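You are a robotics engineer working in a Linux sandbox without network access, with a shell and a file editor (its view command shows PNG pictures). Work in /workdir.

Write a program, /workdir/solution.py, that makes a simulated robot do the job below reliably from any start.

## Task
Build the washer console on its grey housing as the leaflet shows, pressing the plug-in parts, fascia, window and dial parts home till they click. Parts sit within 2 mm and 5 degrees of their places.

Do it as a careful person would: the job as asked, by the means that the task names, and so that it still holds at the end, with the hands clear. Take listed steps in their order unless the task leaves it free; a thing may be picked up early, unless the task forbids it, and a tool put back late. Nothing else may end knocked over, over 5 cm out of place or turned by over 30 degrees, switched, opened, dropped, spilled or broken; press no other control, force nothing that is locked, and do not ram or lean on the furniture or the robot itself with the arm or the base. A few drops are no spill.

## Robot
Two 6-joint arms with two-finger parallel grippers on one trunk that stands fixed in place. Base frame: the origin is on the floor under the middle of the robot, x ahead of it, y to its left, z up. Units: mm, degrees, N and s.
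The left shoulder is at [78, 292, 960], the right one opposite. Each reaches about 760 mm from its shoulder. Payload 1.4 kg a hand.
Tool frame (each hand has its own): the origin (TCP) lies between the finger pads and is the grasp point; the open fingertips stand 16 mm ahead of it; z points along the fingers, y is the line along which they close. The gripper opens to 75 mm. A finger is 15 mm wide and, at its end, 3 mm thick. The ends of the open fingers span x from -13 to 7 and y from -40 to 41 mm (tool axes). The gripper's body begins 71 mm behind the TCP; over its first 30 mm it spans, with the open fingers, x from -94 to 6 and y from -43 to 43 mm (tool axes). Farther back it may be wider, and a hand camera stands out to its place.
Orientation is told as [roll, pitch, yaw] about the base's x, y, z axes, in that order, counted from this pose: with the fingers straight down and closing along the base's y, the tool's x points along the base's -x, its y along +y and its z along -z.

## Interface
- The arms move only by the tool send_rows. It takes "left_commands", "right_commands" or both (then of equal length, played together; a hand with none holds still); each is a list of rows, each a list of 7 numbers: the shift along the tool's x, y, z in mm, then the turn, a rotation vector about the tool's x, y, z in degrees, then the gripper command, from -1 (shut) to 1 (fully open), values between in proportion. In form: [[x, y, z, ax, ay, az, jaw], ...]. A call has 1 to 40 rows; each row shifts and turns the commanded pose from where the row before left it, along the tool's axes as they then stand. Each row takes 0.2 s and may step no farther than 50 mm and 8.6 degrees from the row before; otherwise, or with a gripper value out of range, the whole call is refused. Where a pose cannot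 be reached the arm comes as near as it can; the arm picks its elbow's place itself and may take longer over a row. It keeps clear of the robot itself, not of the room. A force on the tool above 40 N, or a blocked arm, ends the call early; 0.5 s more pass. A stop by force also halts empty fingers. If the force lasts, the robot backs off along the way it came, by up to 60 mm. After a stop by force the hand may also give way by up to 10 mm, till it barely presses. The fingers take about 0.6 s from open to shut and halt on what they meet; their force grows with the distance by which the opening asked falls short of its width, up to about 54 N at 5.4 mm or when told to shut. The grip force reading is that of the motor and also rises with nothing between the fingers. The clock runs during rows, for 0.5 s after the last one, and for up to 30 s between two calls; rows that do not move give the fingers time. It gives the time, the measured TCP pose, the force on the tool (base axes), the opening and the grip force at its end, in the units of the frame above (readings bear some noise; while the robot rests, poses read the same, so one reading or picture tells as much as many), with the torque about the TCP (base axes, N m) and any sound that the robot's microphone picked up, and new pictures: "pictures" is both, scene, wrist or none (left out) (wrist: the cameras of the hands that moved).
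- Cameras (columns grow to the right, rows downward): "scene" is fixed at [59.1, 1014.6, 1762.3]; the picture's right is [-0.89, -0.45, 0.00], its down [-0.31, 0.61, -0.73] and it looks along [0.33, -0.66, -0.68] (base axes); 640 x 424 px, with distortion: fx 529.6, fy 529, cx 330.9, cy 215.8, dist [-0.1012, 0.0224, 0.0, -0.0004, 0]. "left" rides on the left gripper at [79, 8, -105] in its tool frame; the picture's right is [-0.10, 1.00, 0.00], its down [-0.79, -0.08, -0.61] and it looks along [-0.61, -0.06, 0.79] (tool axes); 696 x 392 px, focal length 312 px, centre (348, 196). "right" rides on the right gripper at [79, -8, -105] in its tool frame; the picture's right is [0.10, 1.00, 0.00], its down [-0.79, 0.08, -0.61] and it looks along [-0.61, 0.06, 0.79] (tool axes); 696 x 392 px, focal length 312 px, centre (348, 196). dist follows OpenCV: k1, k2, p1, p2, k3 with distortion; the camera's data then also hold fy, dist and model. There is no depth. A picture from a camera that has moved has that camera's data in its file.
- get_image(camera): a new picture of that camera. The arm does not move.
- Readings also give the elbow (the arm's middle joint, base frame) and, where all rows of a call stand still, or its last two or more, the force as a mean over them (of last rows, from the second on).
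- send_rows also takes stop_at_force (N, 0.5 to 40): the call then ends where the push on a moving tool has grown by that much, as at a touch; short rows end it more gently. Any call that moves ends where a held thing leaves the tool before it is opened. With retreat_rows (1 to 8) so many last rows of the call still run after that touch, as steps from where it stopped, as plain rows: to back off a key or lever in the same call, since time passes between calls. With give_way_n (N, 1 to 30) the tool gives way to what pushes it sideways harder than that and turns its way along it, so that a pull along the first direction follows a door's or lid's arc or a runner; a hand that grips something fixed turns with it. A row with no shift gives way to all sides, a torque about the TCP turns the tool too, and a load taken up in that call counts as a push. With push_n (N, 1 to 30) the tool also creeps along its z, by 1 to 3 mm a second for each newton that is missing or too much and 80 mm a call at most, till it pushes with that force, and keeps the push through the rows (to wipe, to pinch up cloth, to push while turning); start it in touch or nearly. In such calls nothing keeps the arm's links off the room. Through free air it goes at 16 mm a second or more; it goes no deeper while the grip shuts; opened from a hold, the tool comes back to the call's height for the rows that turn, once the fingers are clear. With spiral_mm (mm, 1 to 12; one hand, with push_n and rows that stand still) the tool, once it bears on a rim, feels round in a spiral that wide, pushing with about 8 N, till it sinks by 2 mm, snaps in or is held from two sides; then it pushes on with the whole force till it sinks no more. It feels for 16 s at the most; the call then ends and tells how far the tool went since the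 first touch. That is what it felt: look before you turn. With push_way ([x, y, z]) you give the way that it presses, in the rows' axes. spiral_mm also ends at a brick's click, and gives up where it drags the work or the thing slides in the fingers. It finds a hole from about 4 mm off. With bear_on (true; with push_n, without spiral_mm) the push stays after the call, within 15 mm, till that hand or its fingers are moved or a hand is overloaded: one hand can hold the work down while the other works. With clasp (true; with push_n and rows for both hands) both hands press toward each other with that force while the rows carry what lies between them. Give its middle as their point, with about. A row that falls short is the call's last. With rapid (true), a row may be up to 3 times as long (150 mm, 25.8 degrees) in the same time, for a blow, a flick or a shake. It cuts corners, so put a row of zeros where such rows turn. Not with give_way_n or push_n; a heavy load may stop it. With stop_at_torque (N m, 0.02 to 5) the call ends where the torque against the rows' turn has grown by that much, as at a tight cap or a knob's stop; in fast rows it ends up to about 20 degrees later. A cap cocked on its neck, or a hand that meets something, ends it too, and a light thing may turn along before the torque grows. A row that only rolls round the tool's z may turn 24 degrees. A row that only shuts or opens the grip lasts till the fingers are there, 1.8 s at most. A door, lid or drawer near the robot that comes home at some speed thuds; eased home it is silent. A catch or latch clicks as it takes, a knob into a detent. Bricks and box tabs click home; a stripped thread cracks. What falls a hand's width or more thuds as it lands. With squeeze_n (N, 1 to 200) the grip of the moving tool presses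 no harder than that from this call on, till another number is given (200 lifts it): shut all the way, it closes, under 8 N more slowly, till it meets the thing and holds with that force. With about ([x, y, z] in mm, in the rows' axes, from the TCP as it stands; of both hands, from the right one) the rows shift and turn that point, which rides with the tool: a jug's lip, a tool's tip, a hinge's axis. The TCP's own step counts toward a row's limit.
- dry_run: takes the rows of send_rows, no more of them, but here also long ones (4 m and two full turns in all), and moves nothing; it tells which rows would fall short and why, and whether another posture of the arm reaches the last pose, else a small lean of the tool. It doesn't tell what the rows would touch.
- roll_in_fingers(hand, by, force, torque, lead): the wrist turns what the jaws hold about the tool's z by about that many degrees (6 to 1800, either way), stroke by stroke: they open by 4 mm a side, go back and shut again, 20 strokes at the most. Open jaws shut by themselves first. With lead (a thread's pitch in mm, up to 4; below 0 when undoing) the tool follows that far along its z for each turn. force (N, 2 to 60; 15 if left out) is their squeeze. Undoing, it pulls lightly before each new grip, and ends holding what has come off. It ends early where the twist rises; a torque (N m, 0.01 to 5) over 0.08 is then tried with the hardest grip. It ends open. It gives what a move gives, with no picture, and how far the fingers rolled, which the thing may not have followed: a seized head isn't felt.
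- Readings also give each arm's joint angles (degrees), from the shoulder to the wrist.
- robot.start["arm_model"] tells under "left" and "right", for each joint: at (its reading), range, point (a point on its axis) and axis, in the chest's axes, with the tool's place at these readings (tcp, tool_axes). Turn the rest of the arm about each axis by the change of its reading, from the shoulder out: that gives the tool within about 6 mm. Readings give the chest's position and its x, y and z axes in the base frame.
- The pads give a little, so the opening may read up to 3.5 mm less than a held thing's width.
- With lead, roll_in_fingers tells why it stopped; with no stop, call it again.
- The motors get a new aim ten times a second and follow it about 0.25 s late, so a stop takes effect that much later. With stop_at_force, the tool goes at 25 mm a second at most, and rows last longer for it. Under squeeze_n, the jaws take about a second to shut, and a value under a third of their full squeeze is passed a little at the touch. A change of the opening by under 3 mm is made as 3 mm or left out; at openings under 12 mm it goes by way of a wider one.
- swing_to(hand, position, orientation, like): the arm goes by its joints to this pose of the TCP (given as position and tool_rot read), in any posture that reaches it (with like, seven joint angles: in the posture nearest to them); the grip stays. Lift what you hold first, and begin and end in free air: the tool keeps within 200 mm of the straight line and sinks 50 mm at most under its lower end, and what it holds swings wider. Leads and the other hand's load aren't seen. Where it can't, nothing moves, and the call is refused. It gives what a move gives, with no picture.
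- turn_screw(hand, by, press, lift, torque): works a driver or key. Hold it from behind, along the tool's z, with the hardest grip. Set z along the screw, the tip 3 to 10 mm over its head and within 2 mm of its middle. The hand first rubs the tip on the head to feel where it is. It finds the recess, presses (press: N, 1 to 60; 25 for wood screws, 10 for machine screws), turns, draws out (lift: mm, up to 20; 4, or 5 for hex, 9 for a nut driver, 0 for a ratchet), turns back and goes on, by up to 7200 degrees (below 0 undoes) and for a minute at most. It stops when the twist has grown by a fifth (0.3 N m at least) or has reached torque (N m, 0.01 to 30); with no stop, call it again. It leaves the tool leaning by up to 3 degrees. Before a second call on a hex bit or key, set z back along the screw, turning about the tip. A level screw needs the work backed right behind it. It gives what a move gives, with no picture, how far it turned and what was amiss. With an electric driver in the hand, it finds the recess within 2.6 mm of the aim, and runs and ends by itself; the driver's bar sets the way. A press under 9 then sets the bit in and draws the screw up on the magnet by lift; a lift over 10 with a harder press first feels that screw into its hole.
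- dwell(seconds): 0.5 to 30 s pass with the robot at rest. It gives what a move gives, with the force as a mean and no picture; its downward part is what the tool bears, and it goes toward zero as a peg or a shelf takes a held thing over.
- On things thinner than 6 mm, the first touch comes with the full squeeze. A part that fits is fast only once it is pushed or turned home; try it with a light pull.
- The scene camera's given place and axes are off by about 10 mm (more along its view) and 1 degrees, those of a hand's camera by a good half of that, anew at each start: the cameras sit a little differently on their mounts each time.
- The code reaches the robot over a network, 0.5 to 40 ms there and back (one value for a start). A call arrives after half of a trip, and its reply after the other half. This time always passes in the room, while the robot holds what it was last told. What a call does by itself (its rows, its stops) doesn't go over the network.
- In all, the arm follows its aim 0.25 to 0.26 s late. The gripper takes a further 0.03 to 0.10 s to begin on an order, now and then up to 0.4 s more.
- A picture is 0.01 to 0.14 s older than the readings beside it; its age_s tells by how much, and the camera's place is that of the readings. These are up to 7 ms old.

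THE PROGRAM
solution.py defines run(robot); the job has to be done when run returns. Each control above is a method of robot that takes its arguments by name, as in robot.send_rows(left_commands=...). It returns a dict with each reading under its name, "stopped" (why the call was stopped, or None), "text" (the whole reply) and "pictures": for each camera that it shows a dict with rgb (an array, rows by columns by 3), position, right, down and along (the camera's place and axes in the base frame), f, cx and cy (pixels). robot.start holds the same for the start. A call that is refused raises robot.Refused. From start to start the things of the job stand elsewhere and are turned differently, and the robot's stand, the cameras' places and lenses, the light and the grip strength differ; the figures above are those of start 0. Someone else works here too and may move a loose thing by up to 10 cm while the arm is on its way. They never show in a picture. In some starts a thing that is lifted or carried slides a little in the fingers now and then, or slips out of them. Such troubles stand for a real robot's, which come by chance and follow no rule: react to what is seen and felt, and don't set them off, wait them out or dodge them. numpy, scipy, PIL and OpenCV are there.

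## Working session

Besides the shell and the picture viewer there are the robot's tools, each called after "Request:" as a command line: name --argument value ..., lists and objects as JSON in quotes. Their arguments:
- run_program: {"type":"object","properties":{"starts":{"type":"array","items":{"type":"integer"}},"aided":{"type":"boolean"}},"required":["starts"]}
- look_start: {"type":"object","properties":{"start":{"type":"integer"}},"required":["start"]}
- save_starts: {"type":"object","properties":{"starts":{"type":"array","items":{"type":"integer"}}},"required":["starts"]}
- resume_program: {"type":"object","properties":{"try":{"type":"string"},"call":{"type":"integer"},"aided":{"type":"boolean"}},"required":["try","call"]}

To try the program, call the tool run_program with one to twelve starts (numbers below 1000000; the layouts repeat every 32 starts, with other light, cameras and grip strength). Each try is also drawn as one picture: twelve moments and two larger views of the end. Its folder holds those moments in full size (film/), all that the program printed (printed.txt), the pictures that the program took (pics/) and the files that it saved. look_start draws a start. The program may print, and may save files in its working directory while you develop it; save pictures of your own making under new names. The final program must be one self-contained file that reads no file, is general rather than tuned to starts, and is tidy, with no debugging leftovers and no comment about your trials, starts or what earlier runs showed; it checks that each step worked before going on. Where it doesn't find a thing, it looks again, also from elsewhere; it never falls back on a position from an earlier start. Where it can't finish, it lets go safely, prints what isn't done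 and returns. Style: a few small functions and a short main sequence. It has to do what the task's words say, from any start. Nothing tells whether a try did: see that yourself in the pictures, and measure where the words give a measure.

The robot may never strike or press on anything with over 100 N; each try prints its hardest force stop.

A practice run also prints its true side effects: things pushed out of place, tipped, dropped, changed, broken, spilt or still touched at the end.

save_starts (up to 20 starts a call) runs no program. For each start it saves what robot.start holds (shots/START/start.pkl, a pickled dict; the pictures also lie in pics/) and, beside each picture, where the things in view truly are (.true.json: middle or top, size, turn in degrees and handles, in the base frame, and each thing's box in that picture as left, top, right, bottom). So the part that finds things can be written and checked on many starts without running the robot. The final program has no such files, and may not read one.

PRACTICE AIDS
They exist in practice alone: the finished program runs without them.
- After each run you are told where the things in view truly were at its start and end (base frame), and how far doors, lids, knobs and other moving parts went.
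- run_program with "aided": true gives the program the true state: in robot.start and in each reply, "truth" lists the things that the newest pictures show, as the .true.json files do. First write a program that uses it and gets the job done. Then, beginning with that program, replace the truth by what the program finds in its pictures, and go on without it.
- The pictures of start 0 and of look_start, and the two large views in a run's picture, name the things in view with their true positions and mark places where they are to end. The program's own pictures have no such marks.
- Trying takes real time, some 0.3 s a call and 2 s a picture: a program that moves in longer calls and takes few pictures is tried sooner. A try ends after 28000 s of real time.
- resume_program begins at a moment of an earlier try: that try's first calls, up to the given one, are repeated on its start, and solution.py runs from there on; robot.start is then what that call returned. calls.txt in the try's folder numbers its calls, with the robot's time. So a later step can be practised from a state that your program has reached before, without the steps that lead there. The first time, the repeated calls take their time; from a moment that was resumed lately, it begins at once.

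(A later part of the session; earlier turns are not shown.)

```bash
cd /workdir && cat src/d_view.py src/e_arm.py
```

```text
# ---------------------------------------------------------------- pictures and edge fitting

OPPONENT = np.array([[1 / 3, 1 / 3, 1 / 3], [1.2, -1.2, 0], [-0.7, -0.7, 1.4]], np.float32)
HUE = np.array([[-1, 0, 1], [-0.5, 1, -0.5], [1 / 3, 1 / 3, 1 / 3]], np.float32)


def hue(rgb):
    """How much bluer, greener and brighter a colour is than the table, as logarithms."""
    return np.log((np.asarray(rgb, np.float32) + 8) / (BLUE_TOP + 8).astype(np.float32)) @ HUE.T


def unlike(hues, rgb):
    """From 0 where the hues may be those of this colour in some light, to 1."""
    wanted = hue(rgb)
    room = np.float32([0.055, 0.03, 0.45]) + length(wanted[..., :2])[..., None] * np.float32([0.2, 0.12, 0])
    return 1 - np.exp(-0.5 * length((hues - wanted) / room) ** 2)


class View:
    """A picture, with its colours scaled so that the table has its usual blue, and the camera's pose."""

    def __init__(self, picture, pose=None):
        self.focal = np.array([picture["f"], picture.get("fy", picture["f"])])
        self.centre = np.array([picture["cx"], picture["cy"]])
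        self.pose = told_pose(picture) if pose is None else pose
        rgb = np.asarray(picture["rgb"], np.float32)
        if "dist" in picture:
            K = np.array([[self.focal[0], 0, self.centre[0]], [0, self.focal[1], self.centre[1]], [0, 0, 1]])
            rgb = cv2.undistort(rgb, K, np.array(picture["dist"], float))
        self.rgb = cv2.GaussianBlur(rgb * (BLUE_TOP / table_colour(rgb)).astype(np.float32), (0, 0), 0.6)
        self.tones, self.hues = self.rgb @ OPPONENT.T, hue(self.rgb)
        self.size = np.array(rgb.shape[1::-1])
        self.riders = []

    def project(self, points):
        local = apply(inv(self.pose), points)
        return local[..., :2] / np.maximum(local[..., 2:], 1) * self.focal + self.centre

    def rays(self, pixels):
        flat = (np.asarray(pixels, float) - self.centre) / self.focal
        return unit(np.c_[flat, np.ones(len(flat))]) @ self.pose[:3, :3].T

    def on_level(self, pixels, z):
        rays = self.rays(pixels)
        return self.pose[:3, 3] + rays * ((z - self.pose[2, 3]) / np.minimum(rays[:, 2:], -1e-3))

    def shows(self, pixels, margin=3):
        return np.all((pixels >= margin) & (pixels <= self.size - 1 - margin), axis=-1)

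    def carried(self):
        """The fingers and what they hold, which ride with the camera."""
        return [Body(rider.solids, self.pose @ rider.pose) for rider in self.riders]


def told_pose(picture):
    T = shift(*picture["position"])
    T[:3, :3] = Rotation.from_matrix(np.c_[picture["right"], picture["down"], picture["along"]]).as_matrix()
    return T


def table_colour(rgb):
    """The colour of the well lit parts of the blue table top."""
    small = cv2.resize(rgb, None, fx=0.2, fy=0.2, interpolation=cv2.INTER_AREA).reshape(-1, 3) + 1
    hue = np.log(small[:, [0, 2]] / small[:, 1:2])
    usual = np.log(BLUE_TOP[[0, 2]] / BLUE_TOP[1])
    near = np.ones(len(small), bool)
    for width in (0.19, 0.13, 0.09, 0.07):
        close = (length(hue - usual) < width) & (hue[:, 1] - hue[:, 0] > 0.17) & (small[:, 1] > 50)
        if close.sum() > 30:
            near, usual = close, np.median(hue[close], axis=0)
    return np.exp([usual[0], 0, usual[1]]) * np.percentile(small[near, 1], 60)


def sample(image, pixels):
    count = pixels.size // 2
    rows = np.resize(pixels.astype(np.float32), (count // 256 + 1, 256, 2))
    found = cv2.remap(image, rows, None, cv2.INTER_LINEAR, borderMode=cv2.BORDER_REPLICATE)
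    return found.reshape(-1, *image.shape[2:])[:count].reshape(pixels.shape[:-1] + image.shape[2:])


class Outline:
    """The edges of a body that a view should show, and the step in colour expected across each."""

    def __init__(self, view, body, others=(), riders=True):
        self.view, self.body = view, body
        eye = view.pose[:3, 3]
        edges = np.vstack([solid.edges(apply(inv(body.pose), eye)) for solid in body.solids])
        self.local, self.along = edges[:, :3], edges[:, 3:]
        ahead = (apply(body.pose, self.local) - eye) @ view.pose[:3, 2] > 30
        self.keep(ahead & view.shows(self.pixels()[0], 5))
        pixels, normal = self.pixels()
        bodies = [body, *others] + (view.carried() if riders else [])
        rays = view.rays(np.vstack([pixels + k * normal for k in (-0.7, 0.7, -3.5, 3.5)]))
        depth, colour, which = (a.reshape(4, len(pixels), *a.shape[1:]) for a in cast(bodies, eye, rays))
        gap = depth - length(apply(body.pose, self.local) - eye)
        own = (which[:2] == 0) & (np.abs(gap[:2]) < 6)
        covered = ((which > 0) & (gap < -6)).any(0) | (gap[:2] < -6).all(0) | (gap[:2] < -12).any(0)
        self.step = (colour[1] - colour[0]) @ OPPONENT.T
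        self.keep(own.any(0) & ~covered & (length(self.step) > 12))

    def keep(self, which):
        for name in ("local", "along", "step"):
            if hasattr(self, name):
                setattr(self, name, getattr(self, name)[which])

    def pixels(self):
        """Where the edges lie in the picture, and their normals there."""
        at = self.view.project(apply(self.body.pose, self.local))
        way = unit(self.view.project(apply(self.body.pose, self.local + 0.1 * self.along)) - at)
        return at, way[:, ::-1] * [1, -1]

    def profiles(self, reach):
        """Offsets along the normals; at each, the colour gradient as expected, and how like the edge it is."""
        at, normal = self.pixels()
        offsets = np.arange(-2 * reach - 2, 2 * reach + 3) / 2
        line = at[:, None] + offsets[:, None] * normal[:, None]
        side = (normal[:, ::-1] * [1, -1])[:, None]
        tones = sum(sample(self.view.tones, line + k * side) for k in (-1, 0, 1)) / 3
        change = tones[:, 4:] - tones[:, :-4]
        rise = np.einsum("nsc,nc->ns", change, unit(self.step))
        like = np.clip(rise / (length(change) + 2), 0, 1) * np.tanh(rise.clip(0) / (0.2 * length(self.step)[:, None] + 4))
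        return offsets[2:-2], rise, like

    def measure(self, reach):
        """Finds each edge within `reach` pixels; keeps its line in the picture and a weight."""
        at, self.normal = self.pixels()
        self.weight, self.level = np.zeros(len(at)), np.zeros(len(at))
        if len(at):
            offsets, rise, like = self.profiles(reach + 1)
            peak = (rise[:, 1:-1] >= rise[:, :-2]) & (rise[:, 1:-1] > rise[:, 2:])
            strong = np.sqrt(rise.clip(0) / np.maximum(rise.max(1, keepdims=True), 1))
            merit = (like * strong * np.exp(-0.5 * (offsets / (reach + 1)) ** 2))[:, 1:-1] * peak
            rows, best = np.arange(len(at)), merit.argmax(1) + 1
            a, b, c = (rise[rows, best + k] for k in (-1, 0, 1))
            found = offsets[best] + 0.25 * np.clip((a - c) / np.minimum(a - 2 * b + c, -1e-6), -1, 1)
            self.level = np.sum(at * self.normal, 1) + found
            self.weight = like[rows, best] ** 2 * (merit.max(1) > 0.1)

    def misses(self):
        """How far, in pixels, each edge lies from where it was found, and the gradient of that in space."""
        points = apply(self.body.pose, self.local)
        local = apply(inv(self.view.pose), points)
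        scaled = self.normal * self.view.focal / local[:, 2:]
        gradient = np.c_[scaled, -np.sum(scaled * local[:, :2], 1) / local[:, 2]] @ self.view.pose[:3, :3].T
        return np.sum(self.view.project(points) * self.normal, 1) - self.level, points, gradient

    def support(self):
        """The share of the expected edges that the picture shows at their places."""
        if not len(self.local):
            return 0.0
        self.measure(2)
        return float(np.mean(np.sqrt(self.weight) * np.exp(-0.5 * (self.misses()[0] / 0.9) ** 2)))


class Free:
    """Lets views or bodies move together in a fit, by about `sigma` along and about the axes of `frame`."""

    def __init__(self, owners, sigma, frame):
        self.owners, self.sigma, self.frame = owners, np.maximum(sigma, 1e-3), twist(untwist(frame))
        self.value = np.zeros(6)

    def nudge(self, step):
        self.value = self.value + step
        move = self.frame @ twist(step) @ inv(self.frame)
        for owner in self.owners:
            owner.pose = move @ owner.pose

    def motions(self):
        """How each owner shifts and turns about the base's axes for a unit step of each value."""
        R, M = self.frame[:3, :3], np.zeros((6, 6))
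        M[:3, :3], M[3:, 3:], M[:3, 3:] = R, R, np.radians(np.cross(self.frame[:3, 3], R.T).T)
        return {owner: M for owner in self.owners}


def fit(outlines, frees, reaches=(6, 4, 3, 2, 2), noise=0.7):
    """Moves what is free till the outlines lie on the edges of their pictures. Gives the covariance."""
    prior = np.concatenate([free.sigma for free in frees]) ** -2.0
    ends = np.cumsum([0] + [len(free.sigma) for free in frees])
    for reach in reaches:
        motion = collections.defaultdict(lambda: np.zeros((6, len(prior))))
        for free, first, last in zip(frees, ends, ends[1:]):
            for owner, M in free.motions().items():
                motion[owner][:, first:last] = M
        for outline in outlines:
            outline.measure(reach)
        for scale in (reach, reach / 2, reach / 4):
            H, g = np.diag(prior), prior * np.concatenate([free.value for free in frees])
            for outline in outlines:
                miss, points, gradient = outline.misses()
                J, M = np.c_[gradient, np.radians(np.cross(points, gradient))], motion[outline.body] - motion[outline.view]
                weight = outline.weight / (1 + (miss / scale) ** 2) ** 2 / (noise * max(1, scale)) ** 2
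                H += M.T @ (J.T @ (J * weight[:, None])) @ M
                g += M.T @ (J.T @ (weight * miss))
            for free, step in zip(frees, np.split(np.linalg.solve(H, -g), ends[1:-1])):
                free.nudge(step)
    return np.linalg.inv(H)


def best_shift(outlines, reach, stride=1):
    """The shift in pixels at which the outlines of one view meet the most edges, and the share that they meet."""
    at, normal = (np.vstack(a) for a in zip(*[outline.pixels() for outline in outlines]))
    step = np.vstack([outline.step for outline in outlines])
    if len(at) < 5:
        return np.zeros(2), 0.0
    few = slice(None, None, 1 + len(at) // 300)
    at, normal, step, tones = at[few], normal[few], step[few], outlines[0].view.tones
    span = np.arange(-reach, reach + 1, stride)
    shifts = np.stack(np.meshgrid(span, span), -1).reshape(-1, 2)
    grid, across = at[:, None] + shifts, (0.8 + 0.4 * stride) * normal[:, None]
    change = sample(tones, grid + across) - sample(tones, grid - across)
    rise = np.einsum("nsc,nc->ns", change, unit(step).astype(np.float32)).clip(0)
    score = np.mean(rise / (length(change) + 2) * np.tanh(rise / (0.3 * length(step)[:, None] + 4)), axis=0)
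    best = np.argmax(score * (1 - 0.1 * (length(shifts) / reach) ** 2))
    return shifts[best].astype(float), float(score[best])


# ---------------------------------------------------------------- the arms

LOW, HIGH = np.array([-148, -88, 2, -88, 2, -118]), np.array([173, 118, 175, 88, 178, 118])
DOWN = np.diag([-1.0, 1, -1, 1])
WRIST_TO_TCP = np.array([44, 0, 166.3])
PLAY = 0.15
STIFFNESS = np.array([80, 80, 80, 10, 10, 10])  # N m per radian
USUAL_FLAWS = np.r_[np.zeros(6), 1, 2, 1, np.zeros(6)]
SHAKE = np.array([0.6, 1, -1, 1.2, 1.2, 1.2])


def links(sign, q):
    """The frames of shoulder, elbow, wrist, hand and tool. `sign` is 1 for the left arm, -1 for the right."""
    q = np.moveaxis(q, -1, 0)
    shoulder = shift(60, 300 * sign, 960) @ turn(2, -sign * q[0]) @ shift(20) @ turn(1, q[1])
    elbow = shoulder @ shift(z=264) @ turn(1, q[2] - 90)
    wrist = elbow @ shift(245, 0, 60) @ turn(1, q[3] - 90)
    hand = wrist @ shift(z=-74) @ turn(0, sign * (q[4] - 90)) @ turn(2, sign * q[5])
    return np.array([shoulder, elbow, wrist, hand, hand @ DOWN @ shift(*WRIST_TO_TCP)])


def joints(sign, poses):
    """The joint angles for tool poses; nan where they are too far."""
    R = poses[..., :3, :3]
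    x, y, z = np.moveaxis(poses[..., :3, 3] - R @ WRIST_TO_TCP - [60, 300 * sign, 960], -1, 0)
    way = np.arctan2(y, x)
    c, s, M = np.cos(way)[..., None], np.sin(way)[..., None], R * [-1, 1, -1]
    ahead, across = c * M[..., 0, :] + s * M[..., 1, :], c * M[..., 1, :] - s * M[..., 0, :]
    pitch = np.arctan2(ahead[..., 2], M[..., 2, 2])
    out, up = np.hypot(x, y) - 20 + 74 * np.sin(pitch), z + 74 * np.cos(pitch)
    far, forearm = np.hypot(out, up), np.hypot(245, 60)
    with np.errstate(invalid="ignore"):
        inner = np.arccos((264 ** 2 + forearm ** 2 - far ** 2) / (2 * 264 * forearm))
        shoulder = np.arctan2(out, up) - np.arccos((264 ** 2 + far ** 2 - forearm ** 2) / (2 * 264 * far))
    elbow = np.pi - inner + np.arctan2(60, 245)
    return np.degrees(np.stack([-sign * way, shoulder, elbow, pitch - shoulder - elbow + np.pi,
                                np.pi / 2 - sign * np.arcsin(across[..., 2].clip(-1, 1)),
                                sign * np.arctan2(across[..., 0], across[..., 1])], -1))


def between(a, b, step, degrees):
    """Poses on the straight way from a to b, no farther apart than `step` and `degrees`."""
    way = untwist(inv(a) @ b)
    count = int(np.ceil(max(length(way[:3]) / step, length(way[3:]) / degrees, 1e-9)))
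    return [a @ twist(way * (i + 1) / count) for i in range(count)]


class Arm:
    """One arm. Its methods take and give true poses: `flaws` turns them into the poses that the robot reads.

    The flaws are the six joints' offsets, the sag of three joints per metre of lever, and the camera's place.
    `drift` is what the pictures add to them near the place where the hand works.
    """

    def __init__(self, robot, side):
        self.robot, self.side, self.sign = robot, side, 1 if side == "left" else -1
        self.flaws, self.play, self.q = USUAL_FLAWS.copy(), 0.0, None
        self.held, self.in_hand, self.clicks, self.drift = None, None, 0, np.eye(4)
        self.read(robot.start)
        self.aim, self.jaw = self.told, 1.0

    def read(self, reply):
        self.reply, self.width = reply, reply[self.side + "_grip_width"]
        self.force = np.array(reply[self.side + "_contact_force"])
        self.told = shift(*reply[self.side + "_position"])
        self.told[:3, :3] = Rotation.from_euler("xyz", reply[self.side + "_tool_rot"], degrees=True).as_matrix()
        self.told = self.told @ DOWN
        before, self.q = self.q, joints(self.sign, self.told)
        if before is not None:
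            self.play = np.clip(self.play + before[0] - self.q[0], -PLAY, PLAY)
        if self.held:
            self.held.pose = self.tool() @ self.in_hand

    def bend(self, q):
        """By how much the true joint angles differ from their readings."""
        frames = links(self.sign, q)[:, :3, 3]
        outward = turn(2, -self.sign * q[0])[:3, 0]
        lever = ((frames[3] + frames[4]) / 2 - frames[:3]) @ outward / 1000
        return self.flaws[:6] + np.r_[0, self.flaws[6:9] * lever, 0, 0]

    def mount(self):
        """The camera's pose in the tool's frame."""
        right, down = np.array([-0.0975 * self.sign, 0.9952, 0.001]), np.array([-0.7872, -0.077 * self.sign, -0.6118])
        T = np.eye(4)
        T[:3, :3] = Rotation.from_matrix(np.c_[right, down, np.cross(right, down)]).as_matrix()
        return shift(79, 8 * self.sign, -105) @ twist(self.flaws[9:]) @ T

    def tool_at(self, q, play):
        return links(self.sign, q + self.bend(q) + [play, 0, 0, 0, 0, 0])[-1]

    def tool(self):
        return self.drift @ self.tool_at(self.q, self.play)

    def as_told(self, pose):
        q = joints(self.sign, inv(self.drift) @ pose)
        if np.isnan(q).any():
            raise Trouble("a pose is out of reach")
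        return links(self.sign, q - self.bend(q - self.bend(q)))[-1]

    def rows(self, aims, step=40, degrees=8):
        out, last = [], self.aim
        for aim in aims:
            for pose in between(last, aim, step, degrees):
                out.append([*map(float, untwist(inv(last) @ pose)), self.jaw])
                last = pose
        return out

    def send(self, aims, step=40, degrees=8, **options):
        """Moves through poses as the robot reads them."""
        rows = self.rows(aims, step, degrees)
        for first in range(0, len(rows), 40):
            self.read(self.robot.send_rows(**{self.side + "_commands": rows[first:first + 40]}, **options))
            self.clicks += any(sound in str(self.reply.get("heard")) for sound in ("click", "snap"))
            if self.reply["stopped"] or "out of reach" in self.reply["text"]:
                self.aim = self.told
                raise Trouble(self.reply["stopped"] or "a pose is out of reach")
        self.aim = aims[-1]

    def can_follow(self, poses):
        aims = [self.aim] + [self.as_told(pose) for pose in poses[(len(poses) - 1) % (len(poses) // 40 + 1)::len(poses) // 40 + 1]]
        rows = [[*map(float, untwist(inv(a) @ b)), self.jaw] for a, b in itertools.pairwise(aims)]
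        return "short" not in self.robot.dry_run(**{self.side + "_commands": rows})["text"]

    def move(self, poses, step=40, **options):
        self.send([self.as_told(pose) for pose in poses], step, **options)

    def grip(self, width, **options):
        self.jaw = float(np.clip(width / 37.5 - 1, -1, 1))
        self.send([self.aim] * 2, **options)

    def shake(self, poses, sizes):
        """Moves through the poses with a small shake, which frees the joints from their friction."""
        angles = joints(self.sign, np.array([self.as_told(pose) for pose in poses]))
        shaken = [links(self.sign, q + SHAKE * size * (-1) ** i)[-1] for i, (q, size) in enumerate(zip(angles, sizes))]
        self.send(shaken, step=30)
        self.play = 0.0
        self.read(self.reply)

    def ease(self, pose, size=0.8, last=0.1):
        """Goes straight to a pose near by, with a fading shake."""
        way = between(self.tool(), pose, 2, 1) + [pose] * 6
        self.shake(way, [*np.linspace(size, last, len(way) - 1), 0])

    def settle(self, pose, within=0.8, size=0.9, tries=3):
        """Comes to rest at a pose in free air, and learns how far from its aim the arm rests there."""
        for _ in range(tries):
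            self.ease(pose, size)
            self.aim = self.aim @ twist(0.7 * untwist(inv(self.aim) @ self.told))
            if length((self.tool() - pose)[:3, 3] * [1, 1, 0.6]) < within:
                break

    def pressing(self, pose, point, force):
        """What to ask for, so that the soft arm at `pose` presses down on `point` with `force`.

        Where a plumb push would bend the arm too far, the push slants a little away from the shoulder.
        """
        q, local = joints(self.sign, self.as_told(pose)), apply(inv(pose), point)
        at = np.array([apply(links(self.sign, q + d)[-1], local) for d in np.eye(7, 6) * 0.1])
        lever, outward = (at[:6] - at[6]) / np.radians(100), turn(2, -self.sign * q[0])[:3, 0]
        for slant in np.linspace(0, 0.3, 7):
            aim = links(self.sign, q + np.degrees(force * lever @ (slant * outward - UP) / STIFFNESS))[-1]
            if length((aim - pose)[:3, 3]) < 95:
                break
        return aim

    def press(self, pose, point, forces=(8, 14, 19, 24, 28, 31)):
        """Presses harder and harder till something clicks, and lets up. Gives whether it clicked."""
        clicks = self.clicks
        with contextlib.suppress(Trouble):
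            for force in forces:
                if self.clicks == clicks:
                    self.send([self.pressing(pose, point, force)], step=7)
            self.move([pose], step=20)
        return self.clicks > clicks

    def look(self):
        view = View(self.robot.get_image(camera=self.side)["pictures"][self.side])
        view.arm, view.q, view.play, view.width = self, self.q, self.play, self.width
        self.place(view)
        return view

    def place(self, view):
        """Works out where the camera was for one of its views."""
        view.pose = self.drift @ self.tool_at(view.q, view.play) @ self.mount()
        view.riders = [Body(finger_solids(view.width) + PALM[:1], inv(self.mount()))]

    def hand(self):
        return Body(finger_solids(self.width) + PALM, self.tool())

    def balls(self, pose):
        """Centres and radii of balls that cover the arm and its load, with the tool at `pose`."""
        shoulder, elbow, wrist, hand, _ = links(self.sign, joints(self.sign, pose))[:, :3, 3]
        centres = np.vstack([np.linspace(shoulder, elbow, 4), np.linspace(elbow, wrist, 6), [hand],
                             apply(pose, [(-44, 0, -85), (-20, 0, -30), (0, 0, 5), (83, 0, -120), (30, 0, -135)])])
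        radii = [55] * 4 + [50] * 6 + [50, 75, 35 + self.width / 3, 14 + self.width / 2, 30, 35]
        load = apply(pose @ self.in_hand, skin(self.held.solids[:1], 60)) if self.held else np.zeros((0, 3))
        return np.vstack([centres, load]), np.r_[radii, np.full(len(load), 25)]

    def gap(self, pose, other, other_pose=None):
        """How far the arm, with its tool at `pose`, stays from the other one."""
        (mine, r), (theirs, s) = self.balls(pose), other.balls(other.tool() if other_pose is None else other_pose)
        return np.min(length(mine[:, None] - theirs) - r[:, None] - s)
```

```bash
cd /workdir && cat src/f_plan.py src/g_see.py src/k_work.py exp/b.py
```

```text
# ---------------------------------------------------------------- room to move, and plans

ROBOT = Body([box(0, 0, 320, 860, 700, 812), box(0, 0, 130, 400, 700, 1300),
              disc(60, 300, 110, 700, 1000), disc(60, -300, 110, 700, 1000)], np.eye(4))
CORNER, CELLS = np.array([-200, -1000]), np.array([1300, 2000])


def widened(cells, by):
    return cv2.dilate(cells, cv2.getStructuringElement(cv2.MORPH_ELLIPSE, (2 * by + 1, 2 * by + 1)))


def cell_of(points):
    return tuple(np.moveaxis(np.clip((points[..., :2] - CORNER + 0.5).astype(int), 0, CELLS - 1), -1, 0))


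def heights(body):
    """The cells under a body, and its height over each."""
    if not np.array_equal(getattr(body, "measured_at", None), body.pose):
        x, y = cell_of(body.corners())
        cells = slice(max(x.min() - 1, 0), x.max() + 2), slice(max(y.min() - 1, 0), y.max() + 2)
        grid = np.stack(np.meshgrid(*[np.arange(n)[s] for n, s in zip(CELLS, cells)], indexing="ij"), -1) + CORNER
        eye = np.r_[grid.mean((0, 1)), 9e4]
        rays = unit(np.c_[grid.reshape(-1, 2), np.full(grid.size // 2, TABLE)] - eye)
        body.measured_at = body.pose.copy()
        body.heights = cells, (eye[2] + cast([body], eye, rays)[0] * rays[:, 2]).reshape(grid.shape[:2])
    return body.heights


class Relief:
    """How high the things stand over each square millimetre of the table."""

    def __init__(self, bodies):
        self.top = np.full(CELLS, TABLE, np.float32)
        for cells, height in map(heights, [ROBOT, *bodies]):
            self.top[cells] = np.maximum(self.top[cells], height)
        self.widened = functools.cache(lambda by: widened(self.top, by))

    def room(self, poses, points, by):
        """For each pose, how far its points stay above all that stands within `by` of them."""
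        out = [np.zeros(0)]
        for some in np.split(poses, range(500, len(poses), 500)):
            at = points.astype(np.float32) @ some[:, :3, :3].transpose(0, 2, 1).astype(np.float32) + some[:, None, :3, 3]
            out.append((at[..., 2] - self.widened(by)[cell_of(at)]).min(1))
        return np.concatenate(out)


def leeway(arm, poses):
    """How many degrees the joints keep from their ends and the elbow from being straight."""
    q = joints(arm.sign, poses) - arm.flaws[:6]
    return np.nan_to_num(np.minimum(q - np.maximum(LOW, [-999, -999, 20, -999, -999, -999]), HIGH - q).min(-1), nan=-99)


def lean(poses):
    return np.degrees(np.arccos(np.clip(-poses[..., 2, 2], -1, 1)))


def awkwardness(arm, relief, poses, openings):
    """A cost for working at each tool pose: inf where the arm can't reach it or the hand would touch something."""
    cost = np.full(len(poses), np.inf)
    fair = np.flatnonzero((lean(poses) < 63) & (np.abs(poses[:, 2, 1]) < 0.45))
    spare = np.minimum(leeway(arm, poses[fair]), leeway(arm, raised(poses[fair], 50)))
    for opening in np.unique(openings):
        chosen = (spare > 3) & (openings[fair] == opening)
        some, (close, sparse) = fair[chosen], hand_points(opening)
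        tips, rest = relief.room(poses[some], close, 1), relief.room(poses[some], sparse, 9)
        cramped = 0.3 * (relief.room(poses[some], close, 3) < 0.5) + 0.3 * np.exp(-tips / 1.5) + np.exp(-rest.clip(0) / 6)
        cost[some] = np.where((tips > 0.4) & (rest > 3.5), cramped + 0.5 * np.exp(-spare[chosen] / 8), np.inf)
    return cost


@functools.cache
def grasps(kind):
    """The ways to hold a kind of part: the tool's poses in the part's frame, the widths, and a cost for each."""
    found, part = [], Body(kind.solids, np.eye(4))
    for (x, y, z, width, way, depth), spin in itertools.product(kind.grips, (90, -90)[:1 + (kind.turns == 1)]):
        points = np.vstack(hand_points(width + 2))
        for tilt in range(-180, 180, 5):
            pose = shift(x, y, z) @ turn(2, way + spin) @ turn(1, -tilt) @ DOWN @ shift(-1, 0, depth - 16)
            if part.distance(apply(pose, points)).min() > 0.5:
                found.append((pose, width, 0.3 / depth + 0.002 * width))
    return [np.array(column) for column in zip(*found)]


Move = collections.namedtuple("Move", "arm grasp width pick put final")


def ways_to_hold(arms, relief, kind, pose, slack):
    """For each arm and grasp: its cost with the part at `pose`, and the part's pose in its best turn about z."""
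    holds, widths, _ = grasps(kind)
    upright = abs(pose[2, 2]) > 0.98
    count = kind.turns if upright else min(kind.turns, 2)
    turned = np.array([pose @ turn(2, 360 * i / count) for i in range(count)])
    tools, openings = (turned[:, None] @ holds).reshape(-1, 4, 4), np.tile(np.minimum(widths + slack, 75), count)
    cost = np.hstack([(awkwardness(arm, relief, tools, openings) + (lean(tools) / 90) ** 2).reshape(count, -1) for arm in arms])
    return cost.min(0), turned[cost.argmin(0)]


def free_spots(world, relief, radius):
    """Bare places on the table, spread over the reach of both arms."""
    room = ndimage.distance_transform_edt(((relief.top <= TABLE) & world.bare)[::4, ::4]) * 4
    spots = []
    for x, y in itertools.product((260, 380, 500), (-450, -300, -150, 0, 150, 300, 450)):
        near = np.array([(x + dx, y + dy) for dx in range(-60, 61, 12) for dy in range(-72, 73, 12)])
        free = room[tuple(i // 4 for i in cell_of(near))]
        if free.max() > radius + 14:
            spots.append(near[np.argmax(np.minimum(free, radius + 45) - 0.1 * length(near - (x, y)))])
    return spots


def rough_move(world, part, relief):
    """A move that only brings a part to a better spot, held across its middle in any way that the hand can."""
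    body = apply(part.pose, part.solids[0].corners)
    middle = np.r_[body.mean(0)[:2], max(body[:, 2].mean(), body[:, 2].max() - 16)]
    tries = np.array(list(itertools.product(range(0, 360, 15), (-15, 0, 15), range(-30, 61, 5), (0, 3, 6))))
    tools = np.array([shift(*middle) @ turn(2, heading(part.pose[:3, 0]) + yaw) @ turn(0, roll) @ turn(1, -leaning)
                      @ DOWN @ shift(-1, 0, depth - 16) for yaw, roll, leaning, depth in tries])
    widths = np.ptp(tools[:, :3, 1] @ body.T, axis=1).round()
    skew = (widths - widths.min()) / 15 + np.abs(tries[:, 1]) / 20 - tries[:, 3] / 12 + np.where(widths < 69, 0, np.inf)
    cost = np.array([awkwardness(arm, relief, tools, np.minimum(widths + 9, 75)) + skew for arm in world.arms])
    spots = free_spots(world, relief, part.kind.radius)
    for side, number in zip(*np.unravel_index(np.argsort(cost, axis=None)[:40], cost.shape)):
        arm, grasp, opening = world.arms[side], inv(part.pose) @ tools[number], min(widths[number] + 9, 75)
        if np.isfinite(cost[side, number]) and part.distance(apply(tools[number], hand_points(opening)[0])).min() > 0.5:
            level = shift(*-middle[:2], TABLE - part.corners()[:, 2].min()) @ part.pose
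            puts = np.array([shift(*spot) @ turn(2, yaw) @ level for spot in spots for yaw in range(0, 360, 30)])
            worth = awkwardness(arm, relief, puts @ grasp, np.full(len(puts), opening))
            worth += np.abs(length(puts[:, :2, 3] - [60, 300 * arm.sign]) - 380) / 150
            if np.isfinite(worth.min(initial=np.inf)):
                return Move(arm, grasp, widths[number], part.pose, puts[worth.argmin()], False)
    raise Trouble(f"no way to take the {part.name}")


def next_move(world, part, goal):
    """The first move on the best way to `goal`: straight there, or to a bare spot where the part is taken anew."""
    kind, arms = part.kind, world.arms
    relief = Relief([thing for thing in world.things if thing is not part])
    holds, widths, grasp_cost = grasps(kind)
    first, picks = ways_to_hold(arms, relief, kind, part.pose, 9)
    to_go, puts = ways_to_hold(arms, relief, kind, raised(goal, kind.loose), 4)
    to_go, final = 2 * to_go + np.tile(grasp_cost, 2), np.ones(len(first), bool)
    if (first + to_go).min() > 1.5:
        stops = [shift(*spot, TABLE) @ turn(2, yaw) @ rest for spot in free_spots(world, relief, kind.radius)
                 for rest in kind.rests
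                 for yaw in range(0, 360 // kind.turns if abs(rest[2, 2]) > 0.98 else 360, 30)]
        cost, poses = (np.array(a) for a in zip(*[ways_to_hold(arms, relief, kind, stop, 9) for stop in stops]))
        detour = np.array([length(stop[:3, 3] - part.middle()) + length((stop - goal)[:3, 3]) for stop in stops]) / 3000
        for _ in range(4):
            through = cost + ((cost + to_go).min(1) + 1 + detour)[:, None] + np.tile(grasp_cost, 2)
            better = np.flatnonzero(through.min(0) < to_go)
            to_go[better], final[better] = through.min(0)[better], False
            puts[better] = poses[through.argmin(0)[better], better]
    best = np.argmin(first + to_go)
    if not np.isfinite(first[best] + to_go[best]):
        return rough_move(world, part, relief)
    side, number = divmod(best, len(holds))
    return Move(arms[side], holds[number], widths[number], picks[best], puts[best], final[best])


def hand_pose(position, yaw=0, leaning=0):
    return shift(*position) @ turn(2, yaw) @ turn(1, -leaning) @ DOWN


def ready_pose(arm, way, out=330, z=900):
    """The hand over the table, `out` from the arm's foot along the heading `way`."""
    return shift(60, 300 * arm.sign) @ turn(2, way) @ hand_pose((out, 0, z))


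def route(arm, relief, stations):
    """Poses through the stations, by the joints' shortest way, lifted over what stands there."""
    path, angles = [], joints(arm.sign, np.array(stations))
    if np.isnan(angles).any():
        return None
    for a, b in itertools.pairwise(angles):
        path += [links(arm.sign, q)[-1] for q in np.linspace(a, b, int(np.abs(b - a).max() / 2.5) + 2)]
    path, points = np.array(path), np.vstack([hand_points(round(arm.width))[0][::5], hand_points(round(arm.width))[1]])
    if arm.held:
        points = np.vstack([points, apply(arm.in_hand, skin(arm.held.solids, 15))])
    lift = ndimage.maximum_filter1d((20 - relief.room(path, points, 18)).clip(0), 5)
    path[:, 2, 3] += lift
    kept = [*path[:-1:3], path[-1]]
    return [*kept, stations[-1]] if lift.max() < 170 and leeway(arm, path).min() > -4 else None


def travel(world, arm, pose):
    """Takes the hand to a pose, over the things and clear of the other arm."""
    if length((arm.tool() - pose)[:3, 3]) > 80:
        arm.drift = np.eye(4)
    other, here = world.other(arm), arm.tool()
    relief = Relief([thing for thing in world.things if thing is not arm.held])
    ways = [-arm.sign * joints(arm.sign, end)[0] for end in (here, pose)]
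    for by_way_of in ([], [ready_pose(arm, np.mean(ways), 380)], [ready_pose(arm, way, 380) for way in ways]):
        path = route(arm, relief, [here, *by_way_of, pose])
        if path and min(arm.gap(step, other) for step in path) < min(15, arm.gap(here, other) - 1):
            if length((other.tool() - park_pose(other))[:3, 3]) < 30 or np.array_equal(pose, park_pose(arm)):
                continue
            travel(world, other, park_pose(other))
        if path and arm.can_follow(path):
            arm.move(path)
            return
    raise Trouble(f"no clear way for the {arm.side} arm")


def park_pose(arm):
    return ready_pose(arm, 50 * arm.sign, 280, 920)


def watch_pose(world, arm, holder, place):
    """A pose from which `arm` sees well, from the side, how the other arm's load meets its place."""
    part, mount = holder.held, arm.mount()
    work = place @ inv(holder.in_hand)
    marks = apply(raised(place, part.kind.entry), part.kind.foot)
    point, sight = marks.mean(0), unit(marks.mean(0) - (work @ holder.mount())[:3, 3])
    around = [world.things, Body(finger_solids(holder.width) + PALM, raised(work, part.kind.entry))]
    bodies = [thing for thing in around[0] if thing is not part] + [around[1], Body(part.solids, raised(place, part.kind.entry))]
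    eyes = point + np.array([(out * np.cos(a), out * np.sin(a), up) for a in np.radians(range(0, 360, 15))
                             for out in (120, 150, 190, 240, 300, 380) for up in (115, 150, 200)])
    merit = length(np.cross(unit(point - eyes), sight)) * length(unit(point - eyes)[:, :2]) ** 0.5 / length(point - eyes)
    poses = np.array([shift(*eye) @ turn(2, heading(point - eye)) for eye in eyes])[:, None] @ np.array(
        [hand_pose((0, 0, 0), yaw, leaning) @ shift(*-mount[:3, 3]) for yaw in range(-36, 37, 12) for leaning in range(0, 51, 10)])
    local = np.einsum("...ji,...j->...i", (poses @ mount)[..., :3, :3], point - eyes[:, None])
    across, down = np.abs(local[..., 0] / local[..., 2]), local[..., 1] / local[..., 2]
    fair = (across < 0.8) & (down > -0.42) & (down < np.clip(across - 0.35, -0.15, 0.3)) & (leeway(arm, poses) > 6)
    relief, best = Relief([thing for thing in world.things if thing is not part]), (0, None)
    for number in np.argsort(-merit):
        if merit[number] > best[0] and fair[number].any():
            to = marks - eyes[number]
            seen = merit[number] * np.mean(cast(bodies, eyes[number], unit(to))[0] > length(to) - 2 * part.kind.foot_size)
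            some = poses[number, fair[number]][np.argsort(across[number, fair[number]])] if seen > best[0] else poses[0, :0]
            for pose in some[relief.room(some, np.vstack(hand_points(round(arm.width))), 20) > 25]:
                if min(arm.gap(pose, holder, raised(work, up)) for up in (0, 50)) > 25:
                    best = seen, pose
                    break
    return best[1]


# ---------------------------------------------------------------- keeping track of the things

HAND_DOUBT = np.array([1.5, 1.5, 1.5, 0.3, 0.3, 0.3])
GRIP_DOUBT = np.array([1.2, 0.4, 0.8, 1, 3, 1])


class World:
    """The arms, the things, and where the table has been seen bare."""

    def __init__(self, robot):
        self.arms = [Arm(robot, side) for side in ("left", "right")]
        self.things, self.bare = [], np.zeros(CELLS, bool)

    def other(self, arm):
        return self.arms[arm is self.arms[0]]

    def named(self, name):
        return [thing for thing in self.things if thing.name == name]

    def group(self, thing):
        """A thing and all that is built onto it."""
        return [thing] + [each for part in self.things if part.host is thing for each in self.group(part)]

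    def freedom(self, thing):
        """How a thing may differ from what is known of it."""
        for arm in self.arms:
            if arm.held is thing:
                return Free([thing], GRIP_DOUBT, arm.tool())
        seated = np.r_[0.3, 0.3, 0.4, np.full(3, 10 / thing.kind.radius)]
        return Free(self.group(thing), seated if thing.host else lying_doubt(thing), shift(*thing.middle()))


def lying_doubt(thing):
    swing = 60 / thing.kind.radius
    return np.array([2, 2, 2, 3, 3, swing] if thing.name == "board" else [2, 2, 0.1, swing / 10, swing / 10, swing])


def in_sight(view, thing, far=600):
    points = apply(thing.pose, skin(thing.solids[:1], 40))
    return np.any(view.shows(view.project(points)) & (length(points - view.pose[:3, 3]) < far))


def outlines_in(view, things, hands=()):
    seen = [thing for thing in things if in_sight(view, thing)]
    bodies = seen + list(hands)
    outlines = [Outline(view, body, [other for other in bodies if other is not body]) for body in bodies]
    return [outline for outline in outlines if len(outline.local) > 3]


def observe(world, arms, reaches=((6, 4), (3, 2, 2))):
    """Takes a picture with each arm, and fits the hands and the things in sight. Gives the outlines."""
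    views, hands = [arm.look() for arm in arms], [Body(finger_solids(arm.width), arm.tool()) for arm in arms]
    things = [thing for thing in world.things if thing.name not in ("leaflet", "bin")]
    frees = [Free([view, hand] + [arm.held] * bool(arm.held), HAND_DOUBT, hand.pose)
             for arm, view, hand in zip(arms, views, hands)]
    frees += [world.freedom(thing) for thing in things if any(in_sight(view, thing) for view in views)]
    for some in reaches:
        outlines = [outline for view, own in zip(views, hands)
                    for outline in outlines_in(view, things, [hand for hand in hands if hand is not own])]
        fit(outlines, frees, some)
    for arm, hand in zip(arms, hands):
        arm.drift = hand.pose @ inv(arm.tool_at(arm.q, arm.play))
        if arm.held:
            arm.in_hand = inv(hand.pose) @ arm.held.pose
    return outlines


def support(outlines, thing):
    """How well the pictures bear out that the thing is where it is thought to be, from 0 to 1."""
    own = [outline for outline in outlines if outline.body is thing]
    return sum(outline.support() * len(outline.local) for outline in own) / (4 + sum(len(o.local) for o in own))


# ---------------------------------------------------------------- handling the parts

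SQUEEZE = 30


def take(world, part, move):
    """Grips a part and lifts it."""
    arm, part.pose = move.arm, move.pick
    arm.grip(move.width + 9)
    travel(world, arm, raised(part.pose @ move.grasp, 30))
    observe(world, [arm])
    arm.settle(raised(part.pose @ move.grasp, 14), within=1.5)
    observe(world, [arm])
    arm.settle(part.pose @ move.grasp, size=0.8)
    arm.grip(0, squeeze_n=SQUEEZE)
    if not 0.6 * move.width < arm.width < move.width + 3:
        raise Trouble(f"the {part.name} is not in the fingers")
    arm.held, arm.in_hand = part, inv(arm.tool()) @ part.pose
    arm.in_hand[1, 3] -= (arm.in_hand @ move.grasp)[1, 3]
    arm.move([raised(arm.tool(), 35)], step=12)
    observe(world, [arm])


def carry(world, arm, pose):
    travel(world, arm, pose @ inv(arm.in_hand))


def let_go(world, arm, gap):
    """Opens the fingers by `gap` and lifts them clear."""
    arm.held = None
    arm.grip(arm.width + gap)
    arm.ease(raised(arm.tool(), 10), 0.4)
    arm.move([raised(arm.tool(), 22)], step=12)


def set_down(world, arm, pose):
    """Stands the held part on the table."""
    carry(world, arm, raised(pose, 25))
    observe(world, [arm])
    arm.settle(raised(pose, 8) @ inv(arm.in_hand), within=1.5)
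    observe(world, [arm])
    arm.ease(raised(pose, -1.5) @ inv(arm.in_hand), 0.6)
    part = arm.held
    part.pose = raised(part.pose, TABLE - part.corners()[:, 2].min())
    let_go(world, arm, 9)
    observe(world, [arm])
def lower(w,arm,goal,h0,h1,size=.5):
    n=int(h0-h1)+3; arm.shake([raised(goal(),h)@inv(arm.in_hand) for h in np.r_[np.linspace(h0,h1,n-3),h1,h1,h1]],[size]*(n-3)+[size*.7,size*.4,0])
def bring(w,name,host,place):
    part=min([t for t in w.named(name) if not t.host],key=lambda t:length(t.middle()[:2])); host=w.named(host)[0]; goal0=lambda: host.pose@shift(*place)
    while True:
        m=next_move(w,part,goal0()); arm=m.arm; print('MOVE',name,arm.side,m.width,m.final,'leans',lean(m.pick@m.grasp).round(),lean(m.put@m.grasp).round(),m.put[:3,3])
        take(w,part,m); print('in hand',untwist(arm.in_hand@m.grasp),'w',arm.width)
        if m.final: break
        set_down(w,arm,m.put); print('stood',rel(part,m.put)); checkpoint(w,'stood')
    spin=inv(raised(goal0(),part.kind.loose))@m.put; goal=lambda: goal0()@spin
    carry(w,arm,raised(goal(),part.kind.entry+20))
    t=time.time(); W=watch_pose(w,w.other(arm),arm,goal()); print('watch',None if W is None else ((W@arm.mount())[:3,3]-goal()[:3,3],lean(W)),round(time.time()-t,1))
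    travel(w,w.other(arm),W); observe(w,w.arms); print('in hand',untwist(arm.in_hand@m.grasp))
    arm.settle(raised(goal(),part.kind.entry+4)@inv(arm.in_hand)); observe(w,w.arms); print('hover',rel(part,goal()),'in hand',untwist(arm.in_hand@m.grasp)); checkpoint(w,'hover '+name)
    return part,host,arm,goal

def step(w,name,host,place,pr):
        part,host,arm,goal=bring(w,name,host,place); c=arm.clicks
        lower(w,arm,goal,part.kind.entry+4,part.kind.loose-2); observe(w,w.arms); print('   =>',rel(part,goal())); truth(arm,name); checkpoint(w,'in')
        if pr:
            T=goal()@inv(arm.in_hand)
            print('PRESS',arm.press(T,goal()[:3,3])); observe(w,w.arms); print('   =>',rel(part,goal())); truth(arm,name)
        part.host=host; let_go(w,arm,5); part.pose=goal(); o=observe(w,w.arms); print('   =>',rel(part,goal()),'support',support(o,part)); truth(arm,name); checkpoint(w,'done '+name)
```

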